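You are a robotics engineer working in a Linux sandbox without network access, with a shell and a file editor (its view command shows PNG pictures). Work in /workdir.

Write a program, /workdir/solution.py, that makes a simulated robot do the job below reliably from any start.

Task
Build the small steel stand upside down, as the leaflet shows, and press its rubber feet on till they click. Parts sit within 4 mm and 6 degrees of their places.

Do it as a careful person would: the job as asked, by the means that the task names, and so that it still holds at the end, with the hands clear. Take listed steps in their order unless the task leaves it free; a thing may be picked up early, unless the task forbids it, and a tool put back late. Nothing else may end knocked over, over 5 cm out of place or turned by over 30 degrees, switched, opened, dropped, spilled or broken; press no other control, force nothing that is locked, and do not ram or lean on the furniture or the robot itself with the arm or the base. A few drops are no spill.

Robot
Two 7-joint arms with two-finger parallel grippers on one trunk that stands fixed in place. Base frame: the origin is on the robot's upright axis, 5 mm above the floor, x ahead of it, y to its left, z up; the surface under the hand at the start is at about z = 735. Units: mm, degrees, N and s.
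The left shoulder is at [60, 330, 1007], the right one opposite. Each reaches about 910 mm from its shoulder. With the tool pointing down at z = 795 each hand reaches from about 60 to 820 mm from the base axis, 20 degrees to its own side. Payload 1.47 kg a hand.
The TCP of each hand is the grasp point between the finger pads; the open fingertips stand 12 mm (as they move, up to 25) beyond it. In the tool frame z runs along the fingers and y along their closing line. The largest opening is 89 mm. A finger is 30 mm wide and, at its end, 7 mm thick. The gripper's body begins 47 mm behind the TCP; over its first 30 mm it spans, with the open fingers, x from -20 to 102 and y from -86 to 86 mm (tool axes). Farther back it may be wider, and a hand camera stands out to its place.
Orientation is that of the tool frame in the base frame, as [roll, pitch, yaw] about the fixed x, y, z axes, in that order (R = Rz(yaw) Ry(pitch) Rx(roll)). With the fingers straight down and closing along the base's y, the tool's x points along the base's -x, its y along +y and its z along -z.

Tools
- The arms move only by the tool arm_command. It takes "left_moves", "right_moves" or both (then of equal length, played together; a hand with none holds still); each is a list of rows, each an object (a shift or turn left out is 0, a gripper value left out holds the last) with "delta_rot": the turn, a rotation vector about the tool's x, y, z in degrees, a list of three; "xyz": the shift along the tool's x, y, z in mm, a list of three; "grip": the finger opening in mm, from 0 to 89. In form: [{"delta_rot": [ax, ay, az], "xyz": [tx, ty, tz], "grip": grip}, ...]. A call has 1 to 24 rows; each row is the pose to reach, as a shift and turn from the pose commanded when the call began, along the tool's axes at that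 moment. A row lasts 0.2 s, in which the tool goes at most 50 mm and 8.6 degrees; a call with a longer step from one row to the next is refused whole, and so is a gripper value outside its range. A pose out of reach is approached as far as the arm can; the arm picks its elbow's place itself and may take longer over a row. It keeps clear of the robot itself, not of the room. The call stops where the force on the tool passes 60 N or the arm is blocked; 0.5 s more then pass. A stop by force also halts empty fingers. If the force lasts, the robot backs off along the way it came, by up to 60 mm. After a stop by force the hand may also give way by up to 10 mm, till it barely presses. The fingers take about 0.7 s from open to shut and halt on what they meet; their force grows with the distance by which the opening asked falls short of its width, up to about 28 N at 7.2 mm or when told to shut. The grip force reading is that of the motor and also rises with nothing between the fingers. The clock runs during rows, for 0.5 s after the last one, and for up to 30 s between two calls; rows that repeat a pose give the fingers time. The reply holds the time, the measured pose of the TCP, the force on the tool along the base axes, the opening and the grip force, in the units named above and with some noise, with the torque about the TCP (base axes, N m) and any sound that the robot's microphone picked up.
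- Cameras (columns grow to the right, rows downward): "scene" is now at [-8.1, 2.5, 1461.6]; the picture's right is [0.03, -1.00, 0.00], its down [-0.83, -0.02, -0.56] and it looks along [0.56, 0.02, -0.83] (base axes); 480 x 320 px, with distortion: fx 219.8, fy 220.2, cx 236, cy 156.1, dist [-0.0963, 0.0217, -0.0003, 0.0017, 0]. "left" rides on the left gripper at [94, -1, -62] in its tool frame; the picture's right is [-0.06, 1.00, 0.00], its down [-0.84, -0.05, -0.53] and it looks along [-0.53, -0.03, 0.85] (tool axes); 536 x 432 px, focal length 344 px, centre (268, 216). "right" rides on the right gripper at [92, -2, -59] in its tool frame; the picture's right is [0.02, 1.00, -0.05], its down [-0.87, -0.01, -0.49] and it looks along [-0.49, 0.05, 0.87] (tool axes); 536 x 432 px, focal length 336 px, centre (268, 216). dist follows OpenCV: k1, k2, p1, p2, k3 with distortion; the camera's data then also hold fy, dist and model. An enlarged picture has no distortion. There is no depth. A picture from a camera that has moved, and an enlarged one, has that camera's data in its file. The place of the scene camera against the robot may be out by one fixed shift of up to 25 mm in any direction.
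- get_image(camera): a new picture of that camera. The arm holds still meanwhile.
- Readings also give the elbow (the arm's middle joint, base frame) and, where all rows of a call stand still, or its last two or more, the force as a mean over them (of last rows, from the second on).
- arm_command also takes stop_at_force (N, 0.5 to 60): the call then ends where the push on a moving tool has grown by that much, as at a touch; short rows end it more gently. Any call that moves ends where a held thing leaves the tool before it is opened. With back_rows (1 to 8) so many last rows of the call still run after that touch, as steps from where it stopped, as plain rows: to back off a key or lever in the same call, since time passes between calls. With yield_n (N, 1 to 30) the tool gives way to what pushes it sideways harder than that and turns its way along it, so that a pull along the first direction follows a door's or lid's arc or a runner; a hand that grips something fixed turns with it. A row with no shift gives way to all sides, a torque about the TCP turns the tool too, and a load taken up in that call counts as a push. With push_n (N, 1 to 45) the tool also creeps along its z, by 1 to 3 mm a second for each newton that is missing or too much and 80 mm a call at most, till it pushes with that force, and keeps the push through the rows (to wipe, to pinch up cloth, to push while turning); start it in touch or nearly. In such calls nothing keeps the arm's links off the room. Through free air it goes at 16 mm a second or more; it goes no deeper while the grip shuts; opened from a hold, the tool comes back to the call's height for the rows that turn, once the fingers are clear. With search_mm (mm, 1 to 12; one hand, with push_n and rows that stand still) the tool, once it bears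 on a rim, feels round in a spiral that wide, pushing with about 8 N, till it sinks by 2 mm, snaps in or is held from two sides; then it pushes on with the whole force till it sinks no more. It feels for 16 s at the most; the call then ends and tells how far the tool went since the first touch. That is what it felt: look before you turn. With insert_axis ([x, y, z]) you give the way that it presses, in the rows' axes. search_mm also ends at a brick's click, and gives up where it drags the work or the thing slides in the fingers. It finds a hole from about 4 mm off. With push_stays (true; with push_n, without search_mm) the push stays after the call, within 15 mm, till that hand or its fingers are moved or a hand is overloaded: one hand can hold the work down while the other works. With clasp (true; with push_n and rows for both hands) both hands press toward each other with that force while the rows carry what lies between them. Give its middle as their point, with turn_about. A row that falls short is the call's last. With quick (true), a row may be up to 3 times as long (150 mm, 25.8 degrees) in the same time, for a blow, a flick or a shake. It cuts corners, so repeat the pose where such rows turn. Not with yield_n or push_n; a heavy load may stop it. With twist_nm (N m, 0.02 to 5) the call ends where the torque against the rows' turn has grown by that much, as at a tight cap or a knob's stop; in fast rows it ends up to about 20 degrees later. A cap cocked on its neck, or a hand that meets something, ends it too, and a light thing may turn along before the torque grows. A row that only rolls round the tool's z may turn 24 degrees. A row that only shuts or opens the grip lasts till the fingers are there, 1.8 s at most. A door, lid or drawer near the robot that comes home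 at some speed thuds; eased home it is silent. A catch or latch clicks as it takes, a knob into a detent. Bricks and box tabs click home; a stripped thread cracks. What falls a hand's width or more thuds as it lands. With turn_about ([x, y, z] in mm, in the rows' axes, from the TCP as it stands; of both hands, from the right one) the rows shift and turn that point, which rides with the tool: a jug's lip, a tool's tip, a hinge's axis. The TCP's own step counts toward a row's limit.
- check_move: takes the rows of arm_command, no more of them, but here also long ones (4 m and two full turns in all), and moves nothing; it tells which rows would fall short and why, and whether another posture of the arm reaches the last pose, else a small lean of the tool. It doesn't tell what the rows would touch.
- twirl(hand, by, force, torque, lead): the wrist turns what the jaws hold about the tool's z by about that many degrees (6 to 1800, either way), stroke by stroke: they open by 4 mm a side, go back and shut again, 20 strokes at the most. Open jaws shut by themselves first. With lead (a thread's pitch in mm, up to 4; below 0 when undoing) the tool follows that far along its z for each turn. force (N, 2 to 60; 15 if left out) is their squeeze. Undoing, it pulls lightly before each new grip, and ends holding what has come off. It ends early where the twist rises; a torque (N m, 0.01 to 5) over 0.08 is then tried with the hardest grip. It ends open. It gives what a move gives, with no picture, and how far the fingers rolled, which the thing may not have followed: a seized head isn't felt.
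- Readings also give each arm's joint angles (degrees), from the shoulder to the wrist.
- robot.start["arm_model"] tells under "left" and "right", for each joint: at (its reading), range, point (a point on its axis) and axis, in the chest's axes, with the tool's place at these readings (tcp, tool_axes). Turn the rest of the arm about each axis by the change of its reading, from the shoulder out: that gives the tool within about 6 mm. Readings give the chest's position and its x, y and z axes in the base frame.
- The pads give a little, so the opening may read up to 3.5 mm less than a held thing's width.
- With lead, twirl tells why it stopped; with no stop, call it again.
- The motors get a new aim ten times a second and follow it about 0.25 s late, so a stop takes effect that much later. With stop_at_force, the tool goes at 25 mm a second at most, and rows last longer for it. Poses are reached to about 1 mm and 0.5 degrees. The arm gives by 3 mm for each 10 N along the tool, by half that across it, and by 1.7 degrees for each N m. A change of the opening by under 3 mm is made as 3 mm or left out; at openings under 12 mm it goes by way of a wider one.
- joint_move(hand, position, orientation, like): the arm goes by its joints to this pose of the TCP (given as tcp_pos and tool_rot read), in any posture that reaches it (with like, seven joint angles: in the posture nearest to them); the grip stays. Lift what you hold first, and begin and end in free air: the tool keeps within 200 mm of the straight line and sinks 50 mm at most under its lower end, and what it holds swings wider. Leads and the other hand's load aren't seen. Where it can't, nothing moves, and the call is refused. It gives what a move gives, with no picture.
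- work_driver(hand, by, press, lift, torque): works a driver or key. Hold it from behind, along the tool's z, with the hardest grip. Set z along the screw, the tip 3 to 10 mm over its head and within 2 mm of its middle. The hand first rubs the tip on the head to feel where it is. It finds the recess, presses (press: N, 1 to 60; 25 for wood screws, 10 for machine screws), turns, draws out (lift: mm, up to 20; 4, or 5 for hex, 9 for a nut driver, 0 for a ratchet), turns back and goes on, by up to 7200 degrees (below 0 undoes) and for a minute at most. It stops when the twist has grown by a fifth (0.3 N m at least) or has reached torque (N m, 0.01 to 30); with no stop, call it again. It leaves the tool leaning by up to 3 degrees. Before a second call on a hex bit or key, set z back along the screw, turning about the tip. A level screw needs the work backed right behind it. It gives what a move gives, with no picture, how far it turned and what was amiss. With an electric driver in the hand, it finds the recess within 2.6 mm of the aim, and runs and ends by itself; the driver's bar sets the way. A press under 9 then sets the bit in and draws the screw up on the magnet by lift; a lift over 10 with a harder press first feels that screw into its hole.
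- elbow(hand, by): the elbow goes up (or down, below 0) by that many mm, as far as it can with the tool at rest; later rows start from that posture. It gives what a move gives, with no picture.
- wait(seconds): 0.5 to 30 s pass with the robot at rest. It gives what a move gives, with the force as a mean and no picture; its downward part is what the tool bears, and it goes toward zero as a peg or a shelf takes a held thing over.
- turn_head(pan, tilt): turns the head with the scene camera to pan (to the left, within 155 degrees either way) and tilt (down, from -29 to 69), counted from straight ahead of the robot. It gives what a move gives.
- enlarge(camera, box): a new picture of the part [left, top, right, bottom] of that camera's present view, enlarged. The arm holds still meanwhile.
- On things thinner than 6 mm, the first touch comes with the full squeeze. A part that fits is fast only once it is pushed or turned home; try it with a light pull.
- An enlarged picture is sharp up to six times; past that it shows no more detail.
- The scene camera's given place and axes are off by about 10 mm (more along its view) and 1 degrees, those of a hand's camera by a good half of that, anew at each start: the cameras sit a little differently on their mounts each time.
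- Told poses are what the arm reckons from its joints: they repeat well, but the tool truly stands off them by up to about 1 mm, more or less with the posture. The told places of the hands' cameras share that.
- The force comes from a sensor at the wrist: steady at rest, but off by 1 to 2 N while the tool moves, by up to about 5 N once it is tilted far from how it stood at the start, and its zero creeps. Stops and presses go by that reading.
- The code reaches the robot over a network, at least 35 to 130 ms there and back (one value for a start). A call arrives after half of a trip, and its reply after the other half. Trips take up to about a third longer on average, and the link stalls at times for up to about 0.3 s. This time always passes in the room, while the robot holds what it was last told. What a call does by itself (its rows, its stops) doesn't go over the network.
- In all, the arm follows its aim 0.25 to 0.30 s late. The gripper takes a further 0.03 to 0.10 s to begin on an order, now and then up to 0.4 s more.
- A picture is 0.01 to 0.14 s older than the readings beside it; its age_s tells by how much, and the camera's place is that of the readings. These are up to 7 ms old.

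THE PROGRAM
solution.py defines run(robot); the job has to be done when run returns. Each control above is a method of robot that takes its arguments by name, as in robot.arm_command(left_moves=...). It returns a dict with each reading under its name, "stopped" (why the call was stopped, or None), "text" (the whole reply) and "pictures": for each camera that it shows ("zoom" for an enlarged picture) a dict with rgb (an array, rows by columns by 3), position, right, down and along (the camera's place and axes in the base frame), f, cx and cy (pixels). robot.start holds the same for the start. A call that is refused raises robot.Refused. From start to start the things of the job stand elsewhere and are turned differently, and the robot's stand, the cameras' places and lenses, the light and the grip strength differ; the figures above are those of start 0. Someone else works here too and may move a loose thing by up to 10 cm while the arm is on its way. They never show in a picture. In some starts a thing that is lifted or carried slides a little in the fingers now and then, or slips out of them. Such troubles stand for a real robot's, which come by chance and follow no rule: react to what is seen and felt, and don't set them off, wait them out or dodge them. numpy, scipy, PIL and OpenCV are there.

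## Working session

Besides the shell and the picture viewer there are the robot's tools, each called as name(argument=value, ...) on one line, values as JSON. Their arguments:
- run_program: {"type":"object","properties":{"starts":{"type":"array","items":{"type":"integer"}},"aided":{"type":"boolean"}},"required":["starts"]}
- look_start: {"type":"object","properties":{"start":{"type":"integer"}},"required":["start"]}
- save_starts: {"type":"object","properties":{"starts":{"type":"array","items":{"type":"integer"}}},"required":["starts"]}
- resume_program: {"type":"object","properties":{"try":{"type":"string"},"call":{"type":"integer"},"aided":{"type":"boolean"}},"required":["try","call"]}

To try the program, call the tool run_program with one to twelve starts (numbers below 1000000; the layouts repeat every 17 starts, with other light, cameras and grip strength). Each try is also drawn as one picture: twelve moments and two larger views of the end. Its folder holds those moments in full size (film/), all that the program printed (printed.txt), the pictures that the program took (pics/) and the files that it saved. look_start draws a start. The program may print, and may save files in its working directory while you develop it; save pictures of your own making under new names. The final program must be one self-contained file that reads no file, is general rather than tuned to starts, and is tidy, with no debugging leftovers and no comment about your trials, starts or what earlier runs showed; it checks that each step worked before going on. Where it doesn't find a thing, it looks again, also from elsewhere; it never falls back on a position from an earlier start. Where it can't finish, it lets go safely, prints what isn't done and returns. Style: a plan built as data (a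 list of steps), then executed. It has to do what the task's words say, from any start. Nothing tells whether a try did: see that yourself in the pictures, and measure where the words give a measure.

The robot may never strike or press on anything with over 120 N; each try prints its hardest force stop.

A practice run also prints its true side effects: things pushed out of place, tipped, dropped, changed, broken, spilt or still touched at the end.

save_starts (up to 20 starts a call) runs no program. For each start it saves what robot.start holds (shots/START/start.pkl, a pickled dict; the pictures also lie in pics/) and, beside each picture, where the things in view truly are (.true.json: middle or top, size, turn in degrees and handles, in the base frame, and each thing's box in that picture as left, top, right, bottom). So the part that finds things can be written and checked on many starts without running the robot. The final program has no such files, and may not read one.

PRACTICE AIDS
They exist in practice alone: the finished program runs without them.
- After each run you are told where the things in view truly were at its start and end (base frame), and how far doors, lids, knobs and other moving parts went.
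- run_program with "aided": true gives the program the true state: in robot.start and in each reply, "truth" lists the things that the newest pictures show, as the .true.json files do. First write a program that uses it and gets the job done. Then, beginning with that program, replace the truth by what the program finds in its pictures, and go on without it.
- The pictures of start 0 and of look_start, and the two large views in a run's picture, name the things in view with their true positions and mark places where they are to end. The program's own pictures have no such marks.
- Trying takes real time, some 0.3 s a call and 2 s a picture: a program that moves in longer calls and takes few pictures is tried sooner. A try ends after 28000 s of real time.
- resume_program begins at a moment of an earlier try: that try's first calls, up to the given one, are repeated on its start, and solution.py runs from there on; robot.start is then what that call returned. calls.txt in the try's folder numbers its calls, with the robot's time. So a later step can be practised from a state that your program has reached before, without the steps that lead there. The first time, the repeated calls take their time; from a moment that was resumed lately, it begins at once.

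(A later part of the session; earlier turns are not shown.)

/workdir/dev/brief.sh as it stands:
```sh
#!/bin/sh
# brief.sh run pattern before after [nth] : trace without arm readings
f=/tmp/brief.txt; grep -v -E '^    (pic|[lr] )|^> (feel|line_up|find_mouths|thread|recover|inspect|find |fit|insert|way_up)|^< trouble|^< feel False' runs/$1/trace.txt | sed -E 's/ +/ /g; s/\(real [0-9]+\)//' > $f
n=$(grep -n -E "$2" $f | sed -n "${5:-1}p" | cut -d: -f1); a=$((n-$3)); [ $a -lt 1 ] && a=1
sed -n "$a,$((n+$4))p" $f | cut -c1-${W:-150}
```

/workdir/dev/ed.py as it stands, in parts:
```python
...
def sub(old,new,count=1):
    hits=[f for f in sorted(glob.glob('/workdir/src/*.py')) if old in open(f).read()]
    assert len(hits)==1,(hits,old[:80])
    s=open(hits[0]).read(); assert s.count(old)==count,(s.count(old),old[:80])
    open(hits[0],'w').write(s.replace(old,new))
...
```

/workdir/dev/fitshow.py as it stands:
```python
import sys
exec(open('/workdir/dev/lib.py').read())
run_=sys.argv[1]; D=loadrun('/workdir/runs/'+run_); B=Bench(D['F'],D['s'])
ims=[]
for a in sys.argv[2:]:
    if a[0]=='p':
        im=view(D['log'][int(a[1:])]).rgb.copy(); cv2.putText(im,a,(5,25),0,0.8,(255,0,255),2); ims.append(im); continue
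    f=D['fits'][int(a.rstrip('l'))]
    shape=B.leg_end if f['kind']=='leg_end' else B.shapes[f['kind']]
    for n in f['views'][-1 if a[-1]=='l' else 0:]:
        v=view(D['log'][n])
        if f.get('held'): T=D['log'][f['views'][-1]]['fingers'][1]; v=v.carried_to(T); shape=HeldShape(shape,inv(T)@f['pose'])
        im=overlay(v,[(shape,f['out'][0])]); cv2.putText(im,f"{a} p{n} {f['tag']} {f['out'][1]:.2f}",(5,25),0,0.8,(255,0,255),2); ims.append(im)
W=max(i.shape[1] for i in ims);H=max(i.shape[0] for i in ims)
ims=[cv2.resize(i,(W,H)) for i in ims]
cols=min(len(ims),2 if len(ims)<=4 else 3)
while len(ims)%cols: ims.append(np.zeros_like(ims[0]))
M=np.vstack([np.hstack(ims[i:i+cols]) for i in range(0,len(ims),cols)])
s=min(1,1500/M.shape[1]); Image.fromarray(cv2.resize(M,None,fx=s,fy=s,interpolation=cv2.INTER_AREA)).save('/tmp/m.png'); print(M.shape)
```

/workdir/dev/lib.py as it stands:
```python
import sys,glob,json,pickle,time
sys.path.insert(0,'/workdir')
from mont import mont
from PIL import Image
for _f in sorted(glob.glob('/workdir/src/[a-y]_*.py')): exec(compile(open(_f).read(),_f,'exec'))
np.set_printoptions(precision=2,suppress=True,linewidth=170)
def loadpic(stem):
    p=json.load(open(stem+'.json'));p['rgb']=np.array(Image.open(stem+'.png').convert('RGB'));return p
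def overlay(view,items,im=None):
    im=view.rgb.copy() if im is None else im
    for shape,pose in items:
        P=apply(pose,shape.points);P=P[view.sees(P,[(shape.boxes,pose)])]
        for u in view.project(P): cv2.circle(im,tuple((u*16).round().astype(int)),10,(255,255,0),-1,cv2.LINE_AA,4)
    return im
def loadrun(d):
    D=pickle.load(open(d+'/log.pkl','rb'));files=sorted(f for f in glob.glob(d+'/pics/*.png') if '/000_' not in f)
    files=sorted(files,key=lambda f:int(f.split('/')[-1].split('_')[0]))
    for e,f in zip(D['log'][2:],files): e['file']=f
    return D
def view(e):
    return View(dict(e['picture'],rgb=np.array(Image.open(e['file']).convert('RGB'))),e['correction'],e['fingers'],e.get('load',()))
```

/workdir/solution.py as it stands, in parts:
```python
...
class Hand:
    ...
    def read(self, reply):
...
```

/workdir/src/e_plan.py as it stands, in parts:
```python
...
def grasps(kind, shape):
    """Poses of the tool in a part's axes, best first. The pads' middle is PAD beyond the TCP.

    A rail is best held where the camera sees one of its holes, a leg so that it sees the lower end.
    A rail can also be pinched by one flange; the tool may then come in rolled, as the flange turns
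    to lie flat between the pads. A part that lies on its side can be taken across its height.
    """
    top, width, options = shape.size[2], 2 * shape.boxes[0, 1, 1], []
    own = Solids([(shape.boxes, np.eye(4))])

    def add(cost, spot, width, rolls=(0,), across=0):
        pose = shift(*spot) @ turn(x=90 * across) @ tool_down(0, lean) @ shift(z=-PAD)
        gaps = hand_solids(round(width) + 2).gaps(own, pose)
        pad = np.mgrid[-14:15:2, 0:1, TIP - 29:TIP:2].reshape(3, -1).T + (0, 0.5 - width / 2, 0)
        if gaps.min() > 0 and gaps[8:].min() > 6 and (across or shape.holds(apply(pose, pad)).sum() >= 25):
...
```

```bash
cd /workdir
cp -r src dev/src_v7; W=125 dev/brief.sh 037_start142 "!! .*would not go on" 62 10 | grep -v -E "line_up|leg_end" | cut -c1-110; echo; W=125 dev/brief.sh 037_start143 "!! .*not seen in the" 9 8
```

```text
 FIT 171 thread foot sup 0.84 d [ 0.04 -0.59 -0.7 ] [-0.06 7.38 0.07] pics [263]
 FIT 172 thread foot sup 0.61 d [ 0.6 -0.17 -0.93] [-0. 0. 0.] pics [263]
< thread foot True
< feel True [-0.42 -0.43 9.85] [ 0.2 -0.2 -0.14]
< find_mouths [ 0.07 -0.18 15. ]
 FIT 174 insert foot sup 0.90 d [-1.13 -0.04 1.44] [ 0.16 7.1 -0.07] pics [266, 267]
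 FIT 175 insert foot sup 0.65 d [-0.56 0.23 1.06] [ 0. -0. -0.] pics [266, 267]
< find_mouths [ 0.06 -0.18 15. ]
< feel True [ 0.21 -0.74 9.33] [ 0.1 -0.2 0.19]
< thread foot False
< find_mouths [ 0.01 0.15 15.03]
 FIT 178 insert foot sup 0.89 d [-0.57 0. 0.29] [ 0.06 7.37 -0.01] pics [270, 271]
 FIT 179 insert foot sup 0.65 d [ 0.92 0.05 -1.05] [0. 0. 0.] pics [270, 271]
< find_mouths [ 0. 0.15 15.03]
 FIT 181 thread foot sup 0.87 d [-1.53 -0.48 1.45] [-0.04 7.28 0.02] pics [272]
 FIT 182 thread foot sup 0.63 d [-0.88 -0.07 1.03] [ 0. -0. -0.] pics [272]
< thread foot True
< feel True [ 0.07 -0.89 8.57] [ 0.3 -0.1 -0.04]
< find_mouths [ 0.4 -1.04 15.16]
 FIT 184 insert foot sup 0.89 d [-0.67 -0.19 0.39] [ 0.11 7.37 -0.04] pics [275, 276]
 FIT 185 insert foot sup 0.70 d [ 1.69 -0.46 -2.05] [-0. -0. 0.] pics [275, 276]
< find_mouths [ 0.4 -1.07 15.18]
 FIT 187 thread foot sup 0.87 d [-2.23 0.21 0.68] [-0.03 6.49 -0.01] pics [277]
 FIT 188 thread foot sup 0.57 d [-1.78 0.57 0.24] [-0.01 -0. 0. ] pics [277]
< thread foot True
< feel True [ 0.35 -1.06 10.44] [-0.02 -0.59 0.24]
< find_mouths [ 0.57 0.49 14.95]
 FIT 190 insert foot sup 0.90 d [-0.96 -0.81 0.88] [-0.05 0.17 0.04] pics [280, 281]
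 FIT 191 insert foot sup 0.87 d [-0.94 0. 0.86] [-0. 0. 0.] pics [280, 281]
< find_mouths [ 0.57 0.53 14.92]
< feel True [-0.47 -0.15 10.05] [-0.02 -0.09 0.03]
< thread foot False
< find_mouths [ 0.39 0.42 14.98]
 FIT 194 insert foot sup 0.88 d [ 0.4 -0.5 -1.6] [ 0.01 -0.21 0.04] pics [284, 285]
 FIT 195 insert foot sup 0.87 d [ 0.31 -0.49 -1.54] [-0. 0. 0.] pics [284, 285]
< find_mouths [ 0.38 0.41 14.98]
< feel True [0.26 0.37 2.45] [-0.2 -0.39 0.12]
< thread foot False
< find_mouths [ 0. 0.23 14.91]
 FIT 198 insert foot sup 0.88 d [ 0.07 -0. -0.96] [-0. 0.2 0.03] pics [288, 289]
 FIT 199 insert foot sup 0.88 d [ 0.1 -0. -1. ] [-0. 0. 0.] pics [288, 289]
< find_mouths [-0.01 0.22 14.9 ]
< feel True [-0.08 -1.86 12.61] [-0.26 -0.29 0.14]
< thread foot False
!! fit foot 4: the foot would not go on
> set_down [446.8 110.6 759. ] z[0. 0. 1.] yaw -90.3 
 FIT 201 set_down foot sup 0.92 d [-2.4 -0. 3.45] [ 0.3 -0.33 -0.2 ] pics [290, 291]
 FIT 202 set_down foot sup 0.89 d [-2.37 0. 3.45] [ 0. 0. -0.] pics [290, 291]
< feel True [ 0.33 -0.39 9.39] [ 0.01 0.26 -0.11]
 FIT 203 inspect foot sup 0.73 d [-3.61 0.35 -5.72] [-0.56 -0.01 0.48] pics [293, 294, 295]
< inspect [443.46 110.53 767.45] [443.5 110.5 757.7] z[-0. 0. 1.] yaw -90.0
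> pick foot cost 0.1 left w27 lean 0 [ 0. 0. 28.] open 47/41 
 FIT 204 pick foot sup 0.78 d [ 0.08 0.48 -0.12] [-0. 0. -0.05] pics [298]
< way_up [array([ 0., 0., 35.])]

 FIT 120 inspect sleeve sup 0.91 d [ 1.23 0.04 -1.3 ] [-0.09 0.15 -0.18] pics [203, 204, 205]
< inspect [ 307.33 -400.62 766.26] [ 288.1 -400.4 766.3] z[ 1. -0.01 -0. ] yaw -149.8
> pick sleeve cost 2.1 right w24 lean 60 [-20. 0. 38.] open 44/38 
 FIT 121 pick sleeve sup 0.77 d [-1.13 -0.1 0.8 ] [-0. -0. -0.03] pics [208]
< way_up [array([ 0., 0., 35.])]
 FIT 122 find_mouths leg_end sup 0.92 d [0.52 0.15 0.23] [0.16 0.05 0.07] pics [206, 207]
< find_mouths [ 0.85 -1.37 52.54]
 FIT 123 insert sleeve sup 0.39 d [3.45 0.33 1.56] [ 0.13 -15.88 0.15] pics [209, 210]
 FIT 124 insert sleeve sup 0.33 d [1.92 0.26 1.78] [0. 0. 0.01] pics [209, 210]
!! fit sleeve 4: the sleeve is not seen in the fingers
> set_down [426.6 159.5 756.1] z[0. 0. 1.] yaw -90.0 
 FIT 125 set_down sleeve sup 0.34 d [ 3.88 -0.03 3.73] [-0.28 -3.72 0.23] pics [211, 212]
 FIT 126 set_down sleeve sup 0.34 d [3.31 0.06 4.81] [-0. -0.01 0. ] pics [211, 212]
< feel True [ 0.09 -0.13 3.63] [-0.05 -0.4 -0.3 ]
> forget sleeve [426.77 159.28 774.04] 
< find sleeve plain_fits [441. 160. 776.]t0
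!! fit sleeve 4: a part was not where it had been
 FIT 128 inspect sleeve sup 0.85 d [-0.4 -0.22 -2.14] [ 0.15 -0.08 -0.16] pics [218, 219, 220]
```

```bash
cd /workdir; W=125 dev/brief.sh 037_start142 "FIT 171 " 42 0 | grep -v -E "line_up|leg_end|find_mouths" | cut -c1-120; python3 dev/fitshow.py 037_start142 174 175
```

```text
 FIT 150 thread foot sup 0.74 d [ 0.08 0.42 -0.11] [-0.03 0.19 0.1 ] pics [236]
 FIT 151 thread foot sup 0.78 d [-0.13 0.6 0.22] [0. 0. 0.01] pics [236]
< thread foot True
 FIT 152 insert foot sup 0.75 d [-0.43 2.7 3.48] [ 1.21 0.22 -0.03] pics [237]
< insert foot 0 off [-0.43 2.7 3.48] tilt 1.2
> forget foot [360.31 172.44 771.65] 
< find foot plain_fits [361. 176. 767.]t0
!! fit foot 4: a part was not where it had been
 FIT 154 inspect foot sup 0.62 d [-0.83 -0.03 1.84] [-0.24 1.04 0.05] pics [243, 244, 245]
 FIT 155 inspect foot sup 0.56 d [-0.04 0.09 -0.34] [-0.06 -0.02 0.03] pics [243, 244, 245]
< inspect [359.99 175.67 768.1 ] [360. 175.7 777.9] z[ 0. 0. -1.] yaw -12.6
> pick foot cost 2.1 left w27 lean 150 [ -6. 0. -16.] open 47/41 
 FIT 156 pick foot sup 0.64 d [-0.36 0.1 0.04] [ 0. 0. -0.04] pics [246]
< way_up [array([ 0., 0., 35.])]
> set_down [360.6 184.4 777.3] z[ 0.69 0.68 -0.26] yaw -135.3 
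 FIT 157 set_down foot sup 0.60 d [-0.62 0.29 0.37] [-0.09 0.03 0.11] pics [247, 248]
 FIT 158 set_down foot sup 0.60 d [-0.61 0.32 0.38] [ 0.01 -0.01 0.01] pics [247, 248]
< feel True [0.14 0.26 3.22] [ 0.08 -0.06 0.23]
 FIT 159 inspect foot sup 0.60 d [-3.33 -3. -1.33] [ 0.04 0.25 -0.21] pics [250, 251, 252]
< inspect [364.07 188.38 771.68] [357.1 181.5 771.7] z[ 0.71 0.7 -0. ] yaw 170.3
> pick foot cost 1.8 left w27 lean 60 [-20. 0. 29.] open 47/41 
 FIT 160 pick foot sup 0.86 d [-0.83 -1.07 -0.13] [-0. -0. 0.35] pics [255]
< way_up [array([ 0., 0., 35.])]
 FIT 162 insert foot sup 0.91 d [ 2.89 -2.41 -6.06] [ 0.12 7.31 -0.05] pics [256, 257]
 FIT 163 insert foot sup 0.76 d [ 4.26 -2.2 -5.83] [ 0. 0. -0.] pics [256, 257]
 FIT 165 thread foot sup 0.84 d [ 0.05 -0.11 -0.79] [0.19 7.33 0.16] pics [258]
 FIT 166 thread foot sup 0.58 d [ 0.68 0.22 -1.1 ] [ 0. 0. -0.] pics [258]
< thread foot True
< feel True [-0.41 -0.86 9.9 ] [-0.1 -0.4 -0.14]
 FIT 168 insert foot sup 0.89 d [-1.26 -0.17 1.49] [ 0.08 7.39 -0.03] pics [261, 262]
 FIT 169 insert foot sup 0.66 d [-0.62 0.12 1.02] [ 0. -0. -0.] pics [261, 262]
 FIT 171 thread foot sup 0.84 d [ 0.04 -0.59 -0.7 ] [-0.06 7.38 0.07] pics [263]
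(864, 1072, 3)
```

View /tmp/m.png

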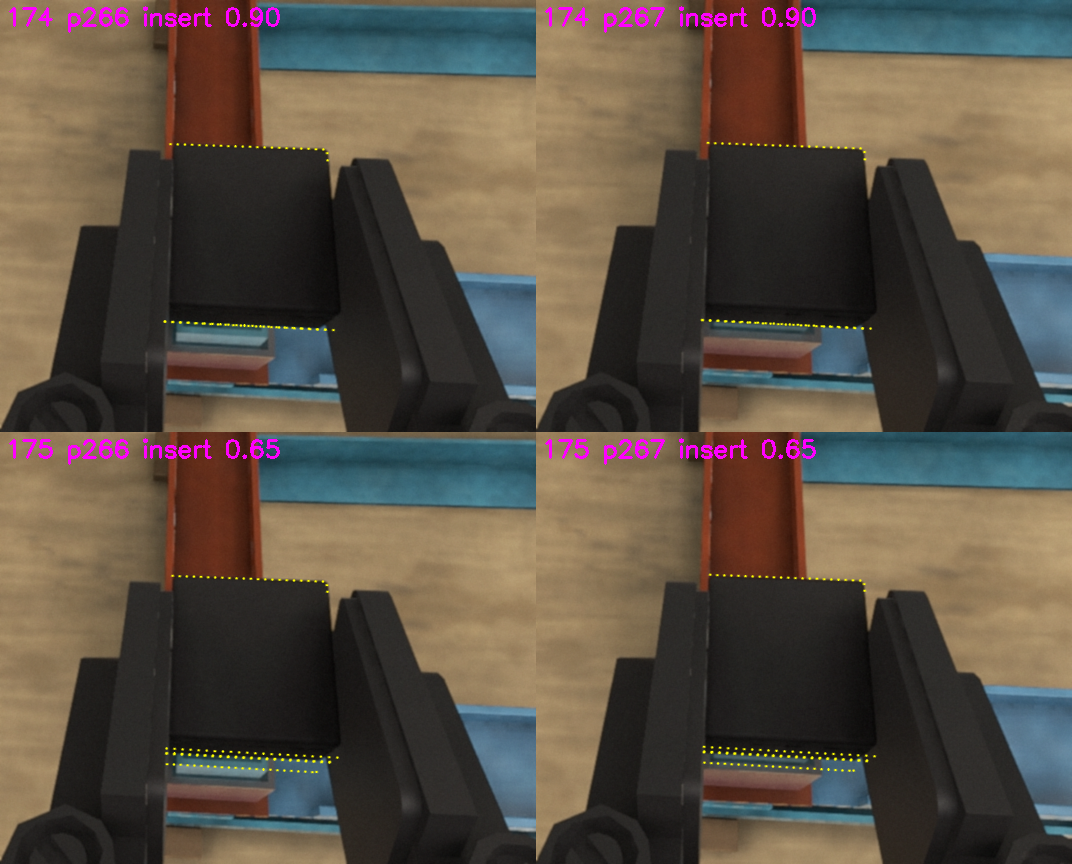

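```bash
cd /workdir; sed -n 1,99p src/a_geometry.py; sed -n 1,198p src/b_view.py; sed -n 243,330p src/b_view.py
```

```text
"""Builds the small steel stand upside down and presses its rubber feet on.

Every part is a known set of boxes. Its pose is found by laying the edges of those boxes on
the edges in the hand cameras' pictures, and every grasp is checked against the same boxes.
Poses are 4 x 4 matrices in the base frame; units are mm, degrees and N.
"""
import contextlib
import copy
import functools
import itertools
import operator
from collections import namedtuple

import cv2
import numpy as np
from scipy.optimize import linear_sum_assignment
from scipy.spatial.transform import Rotation

first, second = operator.itemgetter(0), operator.itemgetter(1)
inv = np.linalg.inv
norm = np.linalg.norm
UP = np.array([0.0, 0.0, 1.0])
SIGNS = (-1, 1)


# ---------------------------------------------------------------------------- geometry

def unit(v):
    return v / np.maximum(norm(v, axis=-1, keepdims=True), 1e-9)


def shift(x=0.0, y=0.0, z=0.0):
    pose = np.eye(4)
    pose[:3, 3] = x, y, z
    return pose


def turn(x=0.0, y=0.0, z=0.0):
    """The pose that turns by a rotation vector."""
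    return nudge(np.array([0.0, 0.0, 0.0, x, y, z]))


def nudge(six):
    """Poses from rows of three shifts and a rotation vector."""
    poses = np.tile(np.eye(4), six.shape[:-1] + (1, 1))
    poses[..., :3, :3] = Rotation.from_rotvec(six[..., 3:6], degrees=True).as_matrix()
    poses[..., :3, 3] = six[..., :3]
    return poses


def turn_of(pose):
    return Rotation.from_matrix(pose[:3, :3]).as_rotvec(degrees=True)


def placed(pose, point):
    """The same orientation at another point."""
    return shift(*(point - pose[:3, 3])) @ pose


def apply(pose, points):
    return np.asarray(points, float) @ pose[:3, :3].T + pose[:3, 3]


def heading(v):
    return np.degrees(np.arctan2(v[1], v[0]))


def angle(a, b):
    return np.degrees(np.arccos(np.clip(unit(a) @ unit(b), -1, 1)))


def levelled(pose, pivot, most):
    """The pose turned about a point until one of its axes is upright, unless that is too far a turn."""
    axis = max([*pose[:3, :3].T, *-pose[:3, :3].T], key=lambda axis: axis[2])
    righting = unit(np.cross(axis, UP)) * angle(axis, UP) * (angle(axis, UP) < most)
    return shift(*pivot) @ turn(*righting) @ shift(*-pivot) @ pose


def tool_down(yaw, lean=0.0):
    """Fingers down with the camera toward yaw; a lean above 0 lifts the camera's side."""
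    return turn(z=yaw) @ turn(y=-lean) @ turn(x=180)


def box(x0, x1, y0, y1, z0, z1):
    return [[min(x0, x1), min(y0, y1), z0], [max(x0, x1), max(y0, y1), z1]]


def block(half_x, half_y, z0, z1, x=0.0, y=0.0):
    return box(x - half_x, x + half_x, y - half_y, y + half_y, z0, z1)


def ring(outer, inner, z0, z1, x=0.0, y=0.0):
    """Four walls; outer and inner are half widths, as one number or as an x, y pair."""
    (ox, oy), (ix, iy) = np.broadcast_to(outer, 2), np.broadcast_to(inner, 2)
    return ([box(x + s * ix, x + s * ox, y - oy, y + oy, z0, z1) for s in SIGNS]
            + [box(x - ix, x + ix, y + s * iy, y + s * oy, z0, z1) for s in SIGNS])


def corners(boxes):


# ---------------------------------------------------------------------------- pictures

def camera_pose(picture):
    pose = shift(*picture["position"])
    axes = np.array([picture["right"], picture["down"], picture["along"]]).T
    pose[:3, :3] = Rotation.from_matrix(axes).as_matrix()
    return pose


def sample(image, pixels):
    pixels = pixels.astype(np.float32)
    return cv2.remap(image, pixels[..., 0], pixels[..., 1], cv2.INTER_LINEAR,
                     borderMode=cv2.BORDER_REPLICATE)


class View:
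    """One picture from a hand camera, with the camera's pose, and the fingers and their load as they were."""

    DIRECTIONS = 8

    def __init__(self, picture, correction, fingers=None, load=()):
        self.rgb = np.asarray(picture["rgb"])
        self.size = np.array(self.rgb.shape[1::-1])
        self.focal = picture["f"]
        self.centre = np.array([picture["cx"], picture["cy"]]) - 0.5
        self.told = camera_pose(picture)
        self.pose = self.told @ correction
        self.fingers, self.load = fingers, load
        self.tone = cv2.GaussianBlur(16 * np.sqrt(self.rgb.astype(np.float32) + 4), (0, 0), 0.8)
        self.ridge_maps = {}

    def carried_to(self, tool):
        """The same picture of what the hand holds, as if taken with the hand at another pose."""
        view = copy.copy(self)
        view.pose, view.fingers, view.load = tool @ inv(self.fingers[1]) @ self.pose, (self.fingers[0], tool), ()
        return view

    def project(self, points, pose=None):
        local = apply(inv(self.pose if pose is None else pose), points)
        return self.focal * local[..., :2] / np.maximum(local[..., 2:], 1) + self.centre

    def covers(self, pixels, border=3):
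        return ((pixels > border) & (pixels < self.size - 1 - border)).all(-1)

    def pixel_size(self, point):
        return max(apply(inv(self.pose), point)[2], 30) / self.focal

    def on_plane(self, pixels, z):
        """Where the rays through these pixels meet the level z."""
        flat = (np.asarray(pixels) - self.centre) / self.focal
        rays = flat @ self.pose[:3, :2].T + self.pose[:3, 2]
        return self.pose[:3, 3] + rays * (z - self.pose[2, 3]) / np.minimum(rays[..., 2:], -0.05)

    def silhouette(self, bodies, grow=0):
        mask = np.zeros(self.rgb.shape[:2], np.uint8)
        for boxes, pose in bodies:
            for pixels in self.project(apply(pose, corners(boxes))):
                outline = cv2.convexHull(np.clip(pixels, -2e4, 2e4).round().astype(np.int32))
                cv2.fillConvexPoly(mask, outline, 1)
        return cv2.dilate(mask, np.ones((2 * grow + 1,) * 2, np.uint8)) > 0

    def sees(self, points, bodies):
        """Which points are in the picture and hidden neither by the bodies nor by the hand."""
        seen = self.covers(self.project(points))
        for boxes, pose in [*bodies, self.fingers, *self.load]:
            local = inv(pose)
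            seen[seen] = ~screened(boxes, apply(local, points[seen]), apply(local, self.pose[:3, 3]))
        return seen

    def colours(self):
        """For each of the kit's colours, how much each pixel looks like it (0 to 1)."""
        red, green, blue = np.log(self.tone).transpose(2, 0, 1)
        bluish, reddish = (blue - red - 0.07) / 0.06, (red - green - np.median(red - green) - 0.1) / 0.08
        dark = (np.percentile(self.tone.max(-1), 60) * 0.8 - self.tone.max(-1)) / 25
        return {name: np.clip(likeness, 0, 1).astype(np.float32) for name, likeness in (
            ("blue", bluish), ("red", reddish), ("black", np.minimum(dark, 1 - reddish)),
            ("grey", np.minimum(1 - reddish, 2.5 - bluish)))}

    def rectangles(self, size, covered):
        """How much each pixel seems to lie within a rectangle of edges of that size, in pixels."""
        reach = int(max(size))
        around = np.mgrid[-reach:reach + 1, -reach:reach + 1].T
        ridges = self.ridges(2) * ~covered

        def sides(k, length, apart):
            along, across = abs(around @ turn(z=180 * k / self.DIRECTIONS)[:2, :2]).transpose(2, 0, 1)
            lines = (along < 0.4 * length) & (abs(across - apart / 2) < 1.5)
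            return cv2.filter2D(ridges[k], cv2.CV_32F, lines / lines.sum() / 170)

        best = np.max([np.minimum(sides(k, *size), sides(k - self.DIRECTIONS // 2, *size[::-1]))
                       for k in range(self.DIRECTIONS)], 0)
        return cv2.dilate(best, (norm(around, axis=-1) < 0.2 * sum(size)).astype(np.uint8))

    def ridges(self, width):
        """For each direction: how clear an edge runs that way within width pixels (0 to 1)."""
        if width not in self.ridge_maps:
            dx, dy = (cv2.Sobel(self.tone, cv2.CV_32F, *order, scale=1 / 8) for order in ((1, 0), (0, 1)))
            doubled = ((dy - 1j * dx) ** 2).sum(-1)
            clear = np.clip((np.sqrt(abs(doubled)) - 2.5) / 6, 0, 1)
            disc = cv2.getStructuringElement(cv2.MORPH_ELLIPSE, (2 * width - 1,) * 2)
            layers = []
            for k in range(self.DIRECTIONS):
                match = np.clip(3 * np.cos(np.angle(doubled) - 2 * np.pi * k / self.DIRECTIONS) - 1.6, 0, 1)
                layers.append(cv2.GaussianBlur(cv2.dilate(clear * match, disc), (0, 0), 0.5 * width))
            self.ridge_maps[width] = (255 * np.array(layers)).astype(np.uint8)
        return self.ridge_maps[width]

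    def edges_near(self, points, ways, reach):
        """Looks across model edges, up to reach mm, for the edges in the picture.

        Gives the pixels found, the normals that were followed, and where there was an edge.
        """
        pixels = self.project(points)
        along = unit(self.project(points + 0.1 * ways) - pixels)
        normals = along[:, ::-1] * (1, -1)
        reach = max(1.5, reach / self.pixel_size(points.mean(0)))
        steps = np.arange(-int(reach) - 2, int(reach) + 3)
        line = pixels[:, None] + steps[:, None] * normals[:, None]
        strips = [sample(self.tone, line + aside * along[:, None]) for aside in (-2, 0, 2)]
        profile = sum(strips) / 3
        slope = norm(profile[:, 2:] - profile[:, :-2], axis=-1) / 2
        askew = norm(strips[2] - strips[0], axis=-1)[:, 2:-2] / 4
        before, here, after, steps = slope[:, :-2], slope[:, 1:-1], slope[:, 2:], steps[2:-2]
        peak = (here >= before) & (here > after) & (here > 3.0) & (here > 2 * askew)
        merit = peak * np.minimum(here, 15) * np.exp(-1.5 * (steps / reach) ** 2)
        best = np.arange(len(points)), merit.argmax(1)
        bend = np.minimum(before[best] - 2 * here[best] + after[best], -1e-6)
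        offset = steps[best[1]] + 0.5 * (before[best] - after[best]) / bend
        return pixels + offset[:, None] * normals, normals, peak[best]


def fit_edges(shape, views, model, leeway, reaches, bodies=()):
    """Finds the numbers for which a shape's edges lie on those in the views.

    model(numbers) gives the shape's pose and the cameras' poses; leeway is how far each number
    is expected to be from 0. Gives the numbers and how well the views support them (0 to 1).
    """
    leeway, views = np.asarray(leeway, float), [copy.copy(view) for view in views]
    free = np.eye(len(leeway))
    x = np.zeros(len(leeway))
    for stage, reach in enumerate(reaches):
        pose, cameras = model(x * leeway)
        points, ways = apply(pose, shape.points), shape.ways @ pose[:3, :3].T
        for view, camera in zip(views, cameras):
            view.pose = camera
        if stage % 3 == 0:
            shown = [np.flatnonzero(view.sees(points, [(shape.boxes, pose), *bodies])
                                    & (abs((unit(points - view.pose[:3, 3]) * ways).sum(1)) < 0.94))
                     for view in views]
        matches = []
        for k, (view, seen) in enumerate(zip(views, shown)):
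            if len(seen):
                pixels, normals, found = view.edges_near(points[seen], ways[seen], reach)
                slack = max(0.4, 0.25 * reach / view.pixel_size(points[seen].mean(0)))
                matches.append((k, seen[found], pixels[found], normals[found] / slack))
        if sum(len(match[1]) for match in matches) < 12:
            return x * leeway, 0.0

        def misfit(x):
            pose, cameras = model(x * leeway)
            points = apply(pose, shape.points)
            return np.concatenate([((views[k].project(points[own], cameras[k]) - pixels) * normals).sum(1)
                                   for k, own, pixels, normals in matches])

        errors = misfit(x)
        slopes = np.array([(misfit(x + 1e-4 * step) - errors) / 1e-4 for step in free])
        for _ in range(5):
            weighted = slopes / (1 + errors ** 2) / 4
            step = -np.linalg.solve(weighted @ slopes.T + free, weighted @ errors + x)
            x, errors = x + step, errors + step @ slopes
    hits = np.concatenate([match[1] for match in matches])[abs(errors) < 3]
    return x * leeway, shape.support(shape.ways[hits].sum(0), shape.ways[np.concatenate(shown)].sum(0))


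def narrowing(reach):
    return [r for r in (10, 7, 5, 3.5, 2.5, 1.8, 1.2, 0.8, 0.5, 0.3) if r <= reach]


def refine(shape, pose, views, leeway, reach, bodies=(), axes=None):
    """The pose near the given one that fits the views best, and its support.

    leeway: three shifts and three turns in the given axes, else in the base's, at the shape's middle.
    Each camera is allowed to be a little off its told place.
    """
    axes = shift(*apply(pose, shape.middle)) if axes is None else axes
    within = inv(axes) @ pose

    def model(x):
        return axes @ nudge(x[:6]) @ within, [shift(*off) @ view.pose for off, view in zip(x[6:].reshape(-1, 3), views)]

    doubt = [0.1 + norm(view.pose[:3, 3] - axes[:3, 3]) / 600 for view in views]
    x, support = fit_edges(shape, views, model, [*leeway, *np.repeat(doubt, 3)], narrowing(reach), bodies)
    return model(x)[0], support


        toward_eye = (view.pose[:3, 3] - centre) @ turns[:, :3, :3]
        shown = showing[(toward_eye @ Shape.SIGHT_LINES.T).argmax(1)]
        along = view.project(centre + points + ways) - view.project(centre + points)
        direction = np.rint(heading(along.T).T / 180 * View.DIRECTIONS).astype(int) % View.DIRECTIONS
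        local = (apply(inv(view.pose), middles).astype(np.float32)[:, :, None]
                 + (points @ view.pose[:3, :3]).astype(np.float32)[:, None])
        zoom = view.focal / np.maximum(local[..., 2], 1)
        column, row = (np.clip((local[..., k] * zoom + float(view.centre[k] + 0.5)).astype(np.int32),
                               0, view.size[k] - 1) for k in (0, 1))
        counted = shown[:, None] & np.pad(~mask[1:-1, 1:-1], 1)[row, column]
        ridges = view.ridges(int(np.ceil(0.55 * step / view.pixel_size(centre))))
        total += (ridges[direction[:, None], row, column] * counted).sum(-1)
        count += counted.sum(-1)
    best = np.unravel_index((total / count).argmax(), total.shape)
    return shift(*middles[best]) @ turns[best[0]] @ shift(*-shape.middle)


def spot_frame(view, level, yaws=range(-180, 0, 3)):
    """Finds the frame as a blue rectangle; gives its rough pose and scale, or None."""
    cell = 3.0
    steps = cell * np.arange(-130, 131)
    grid = np.stack([*np.meshgrid(steps, steps, indexing="ij"), np.zeros((len(steps),) * 2)], -1)
    ground = grid + view.on_plane(view.centre, level + 10)
    pixels = view.project(ground)
    blue = sample(view.colours["blue"], pixels) * view.covers(pixels)
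    best, found = 0.55, None
    for yaw, scale in itertools.product(yaws, np.arange(0.84, 1.13, 0.04)):
        outside = (abs(apply(turn(z=-yaw), grid[70:-70, 70:-70])[..., :2]) / scale - SPAN).max(-1)
        band, beside = abs(outside) < 14, (abs(outside) > 18) & (abs(outside) < 30)
        merit = cv2.filter2D(blue, -1, band / band.sum() - beside / beside.sum(),
                             borderType=cv2.BORDER_CONSTANT)
        if merit.max() > best:
            x, y, _ = ground[np.unravel_index(merit.argmax(), merit.shape)]
            best, found = merit.max(), (shift(x, y, level) @ turn(z=yaw), scale)
    return found


def calibrate(shape, pose, scale, views, correction, pivot=None):
    """Fits the frame's pose and scale and the error of the camera's mount to views from all round.

    A pivot is a point, in the camera's axes, that the given correction already gets right.
    """
    about = shift() if pivot is None else shift(*pivot)

    def corrected(x):
        return correction @ about @ nudge(x[6:12]) @ inv(about)

    def model(x):
        size = np.diag([scale + x[12]] * 3 + [1])
        return pose @ nudge(x[:6]) @ size, [view.told @ corrected(x) for view in views]

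    leeway = [10, 10, 15, 0.05, 0.05, 3, *([5, 5, 10] if pivot is None else [0.01] * 3), 0.6, 0.6, 0.6, 0.04]
    x, support = fit_edges(shape, views, model, leeway, [14, 14, 10, 7, 5, 3.5, 2.5] + narrowing(3.5))
    return pose @ nudge(x[:6]), scale + x[12], corrected(x), support


def calibrate_afresh(shape, rough, views):
    """Like calibrate, from no more than a rough pose.

    It begins with the shift of the camera that makes the views agree on where the blue rectangle is.
    """
    rows, aims, scales = [np.eye(6) / 6], [np.zeros(6)], [1.0]
    for view in views:
        found = spot_frame(view, rough[2, 3], heading(rough[:, 0]) + np.array([-3, 0, 3]))
        if found:
            ray = unit(found[0][:3, 3] - view.pose[:3, 3])
            across = np.eye(3) - np.outer(ray, ray)
            rows.append(across @ np.hstack([np.eye(3), -view.pose[:3, :3]]))
            aims.append(across @ (found[0] - rough)[:3, 3])
            scales.append(found[1])
    shifts = np.linalg.lstsq(np.vstack(rows), np.concatenate(aims), rcond=None)[0]
    fits = []
    for scatter in np.random.default_rng(0).normal(size=(30, 7)) * np.linspace(0, 1, 30)[:, None]:
        guess = shifts + 8 * scatter[:6]
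        fit = shift(*guess[:3]) @ rough, np.median(scales) + 0.04 * scatter[6], shift(*guess[3:])
        for _ in range(2):
            fit = calibrate(shape, fit[0], fit[1], views, fit[2])
        fits.append(fit)
        if fit[3] > 0.7:
            break
    return max(fits, key=lambda fit: fit[3])
```

```bash
cd /workdir; cat > /tmp/e.py <<'E'
exec(open('/workdir/dev/ed.py').read())
sub('''    to lie flat between the pads. A part that lies on its side can be taken across its height.
''','''    to lie flat between the pads. A part that lies on its side can be taken across its height,
    and a rail that lies upside down from its back.
''')
E
grep -q "upside down from its back" src/e_plan.py || python3 /tmp/e.py; ./mk.sh; wc -l solution.py; awk 'length>120' solution.py | wc -l; grep -n -E "open\(|pickle|trace|#" solution.py | cut -c1-120; tail -12 solution.py
```

```text
1871 solution.py
0
26:# ---------------------------------------------------------------------------- geometry
184:# ---------------------------------------------------------------------------- the kit
185:# Sizes at scale 1; the kit's own scale is measured on the frame. A part's origin is the middle
186:# of its underside as it sits in the upside-down stand.
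228:# ---------------------------------------------------------------------------- pictures
551:# ---------------------------------------------------------------------------- the bench
818:# ---------------------------------------------------------------------------- the hands
1101:# ---------------------------------------------------------------------------- choosing grasps
1303:# ---------------------------------------------------------------------------- the job
1305:# How far off a part is expected to be, as three shifts and three turns.
1338:    # Looking
1490:    # Handling
            print(f"{name}: {trouble}")
    return False


def run(robot):
    job = Job(robot)
    for done, step in enumerate(PLAN):
        if not attempt(job, robot.Refused, *step):
            attempt(job, robot.Refused, "let go", Job.withdraw)
            print("Not done:", "; ".join(name for name, *_ in PLAN[done:]))
            return
    print("The stand is built and its feet are pressed on.")
```

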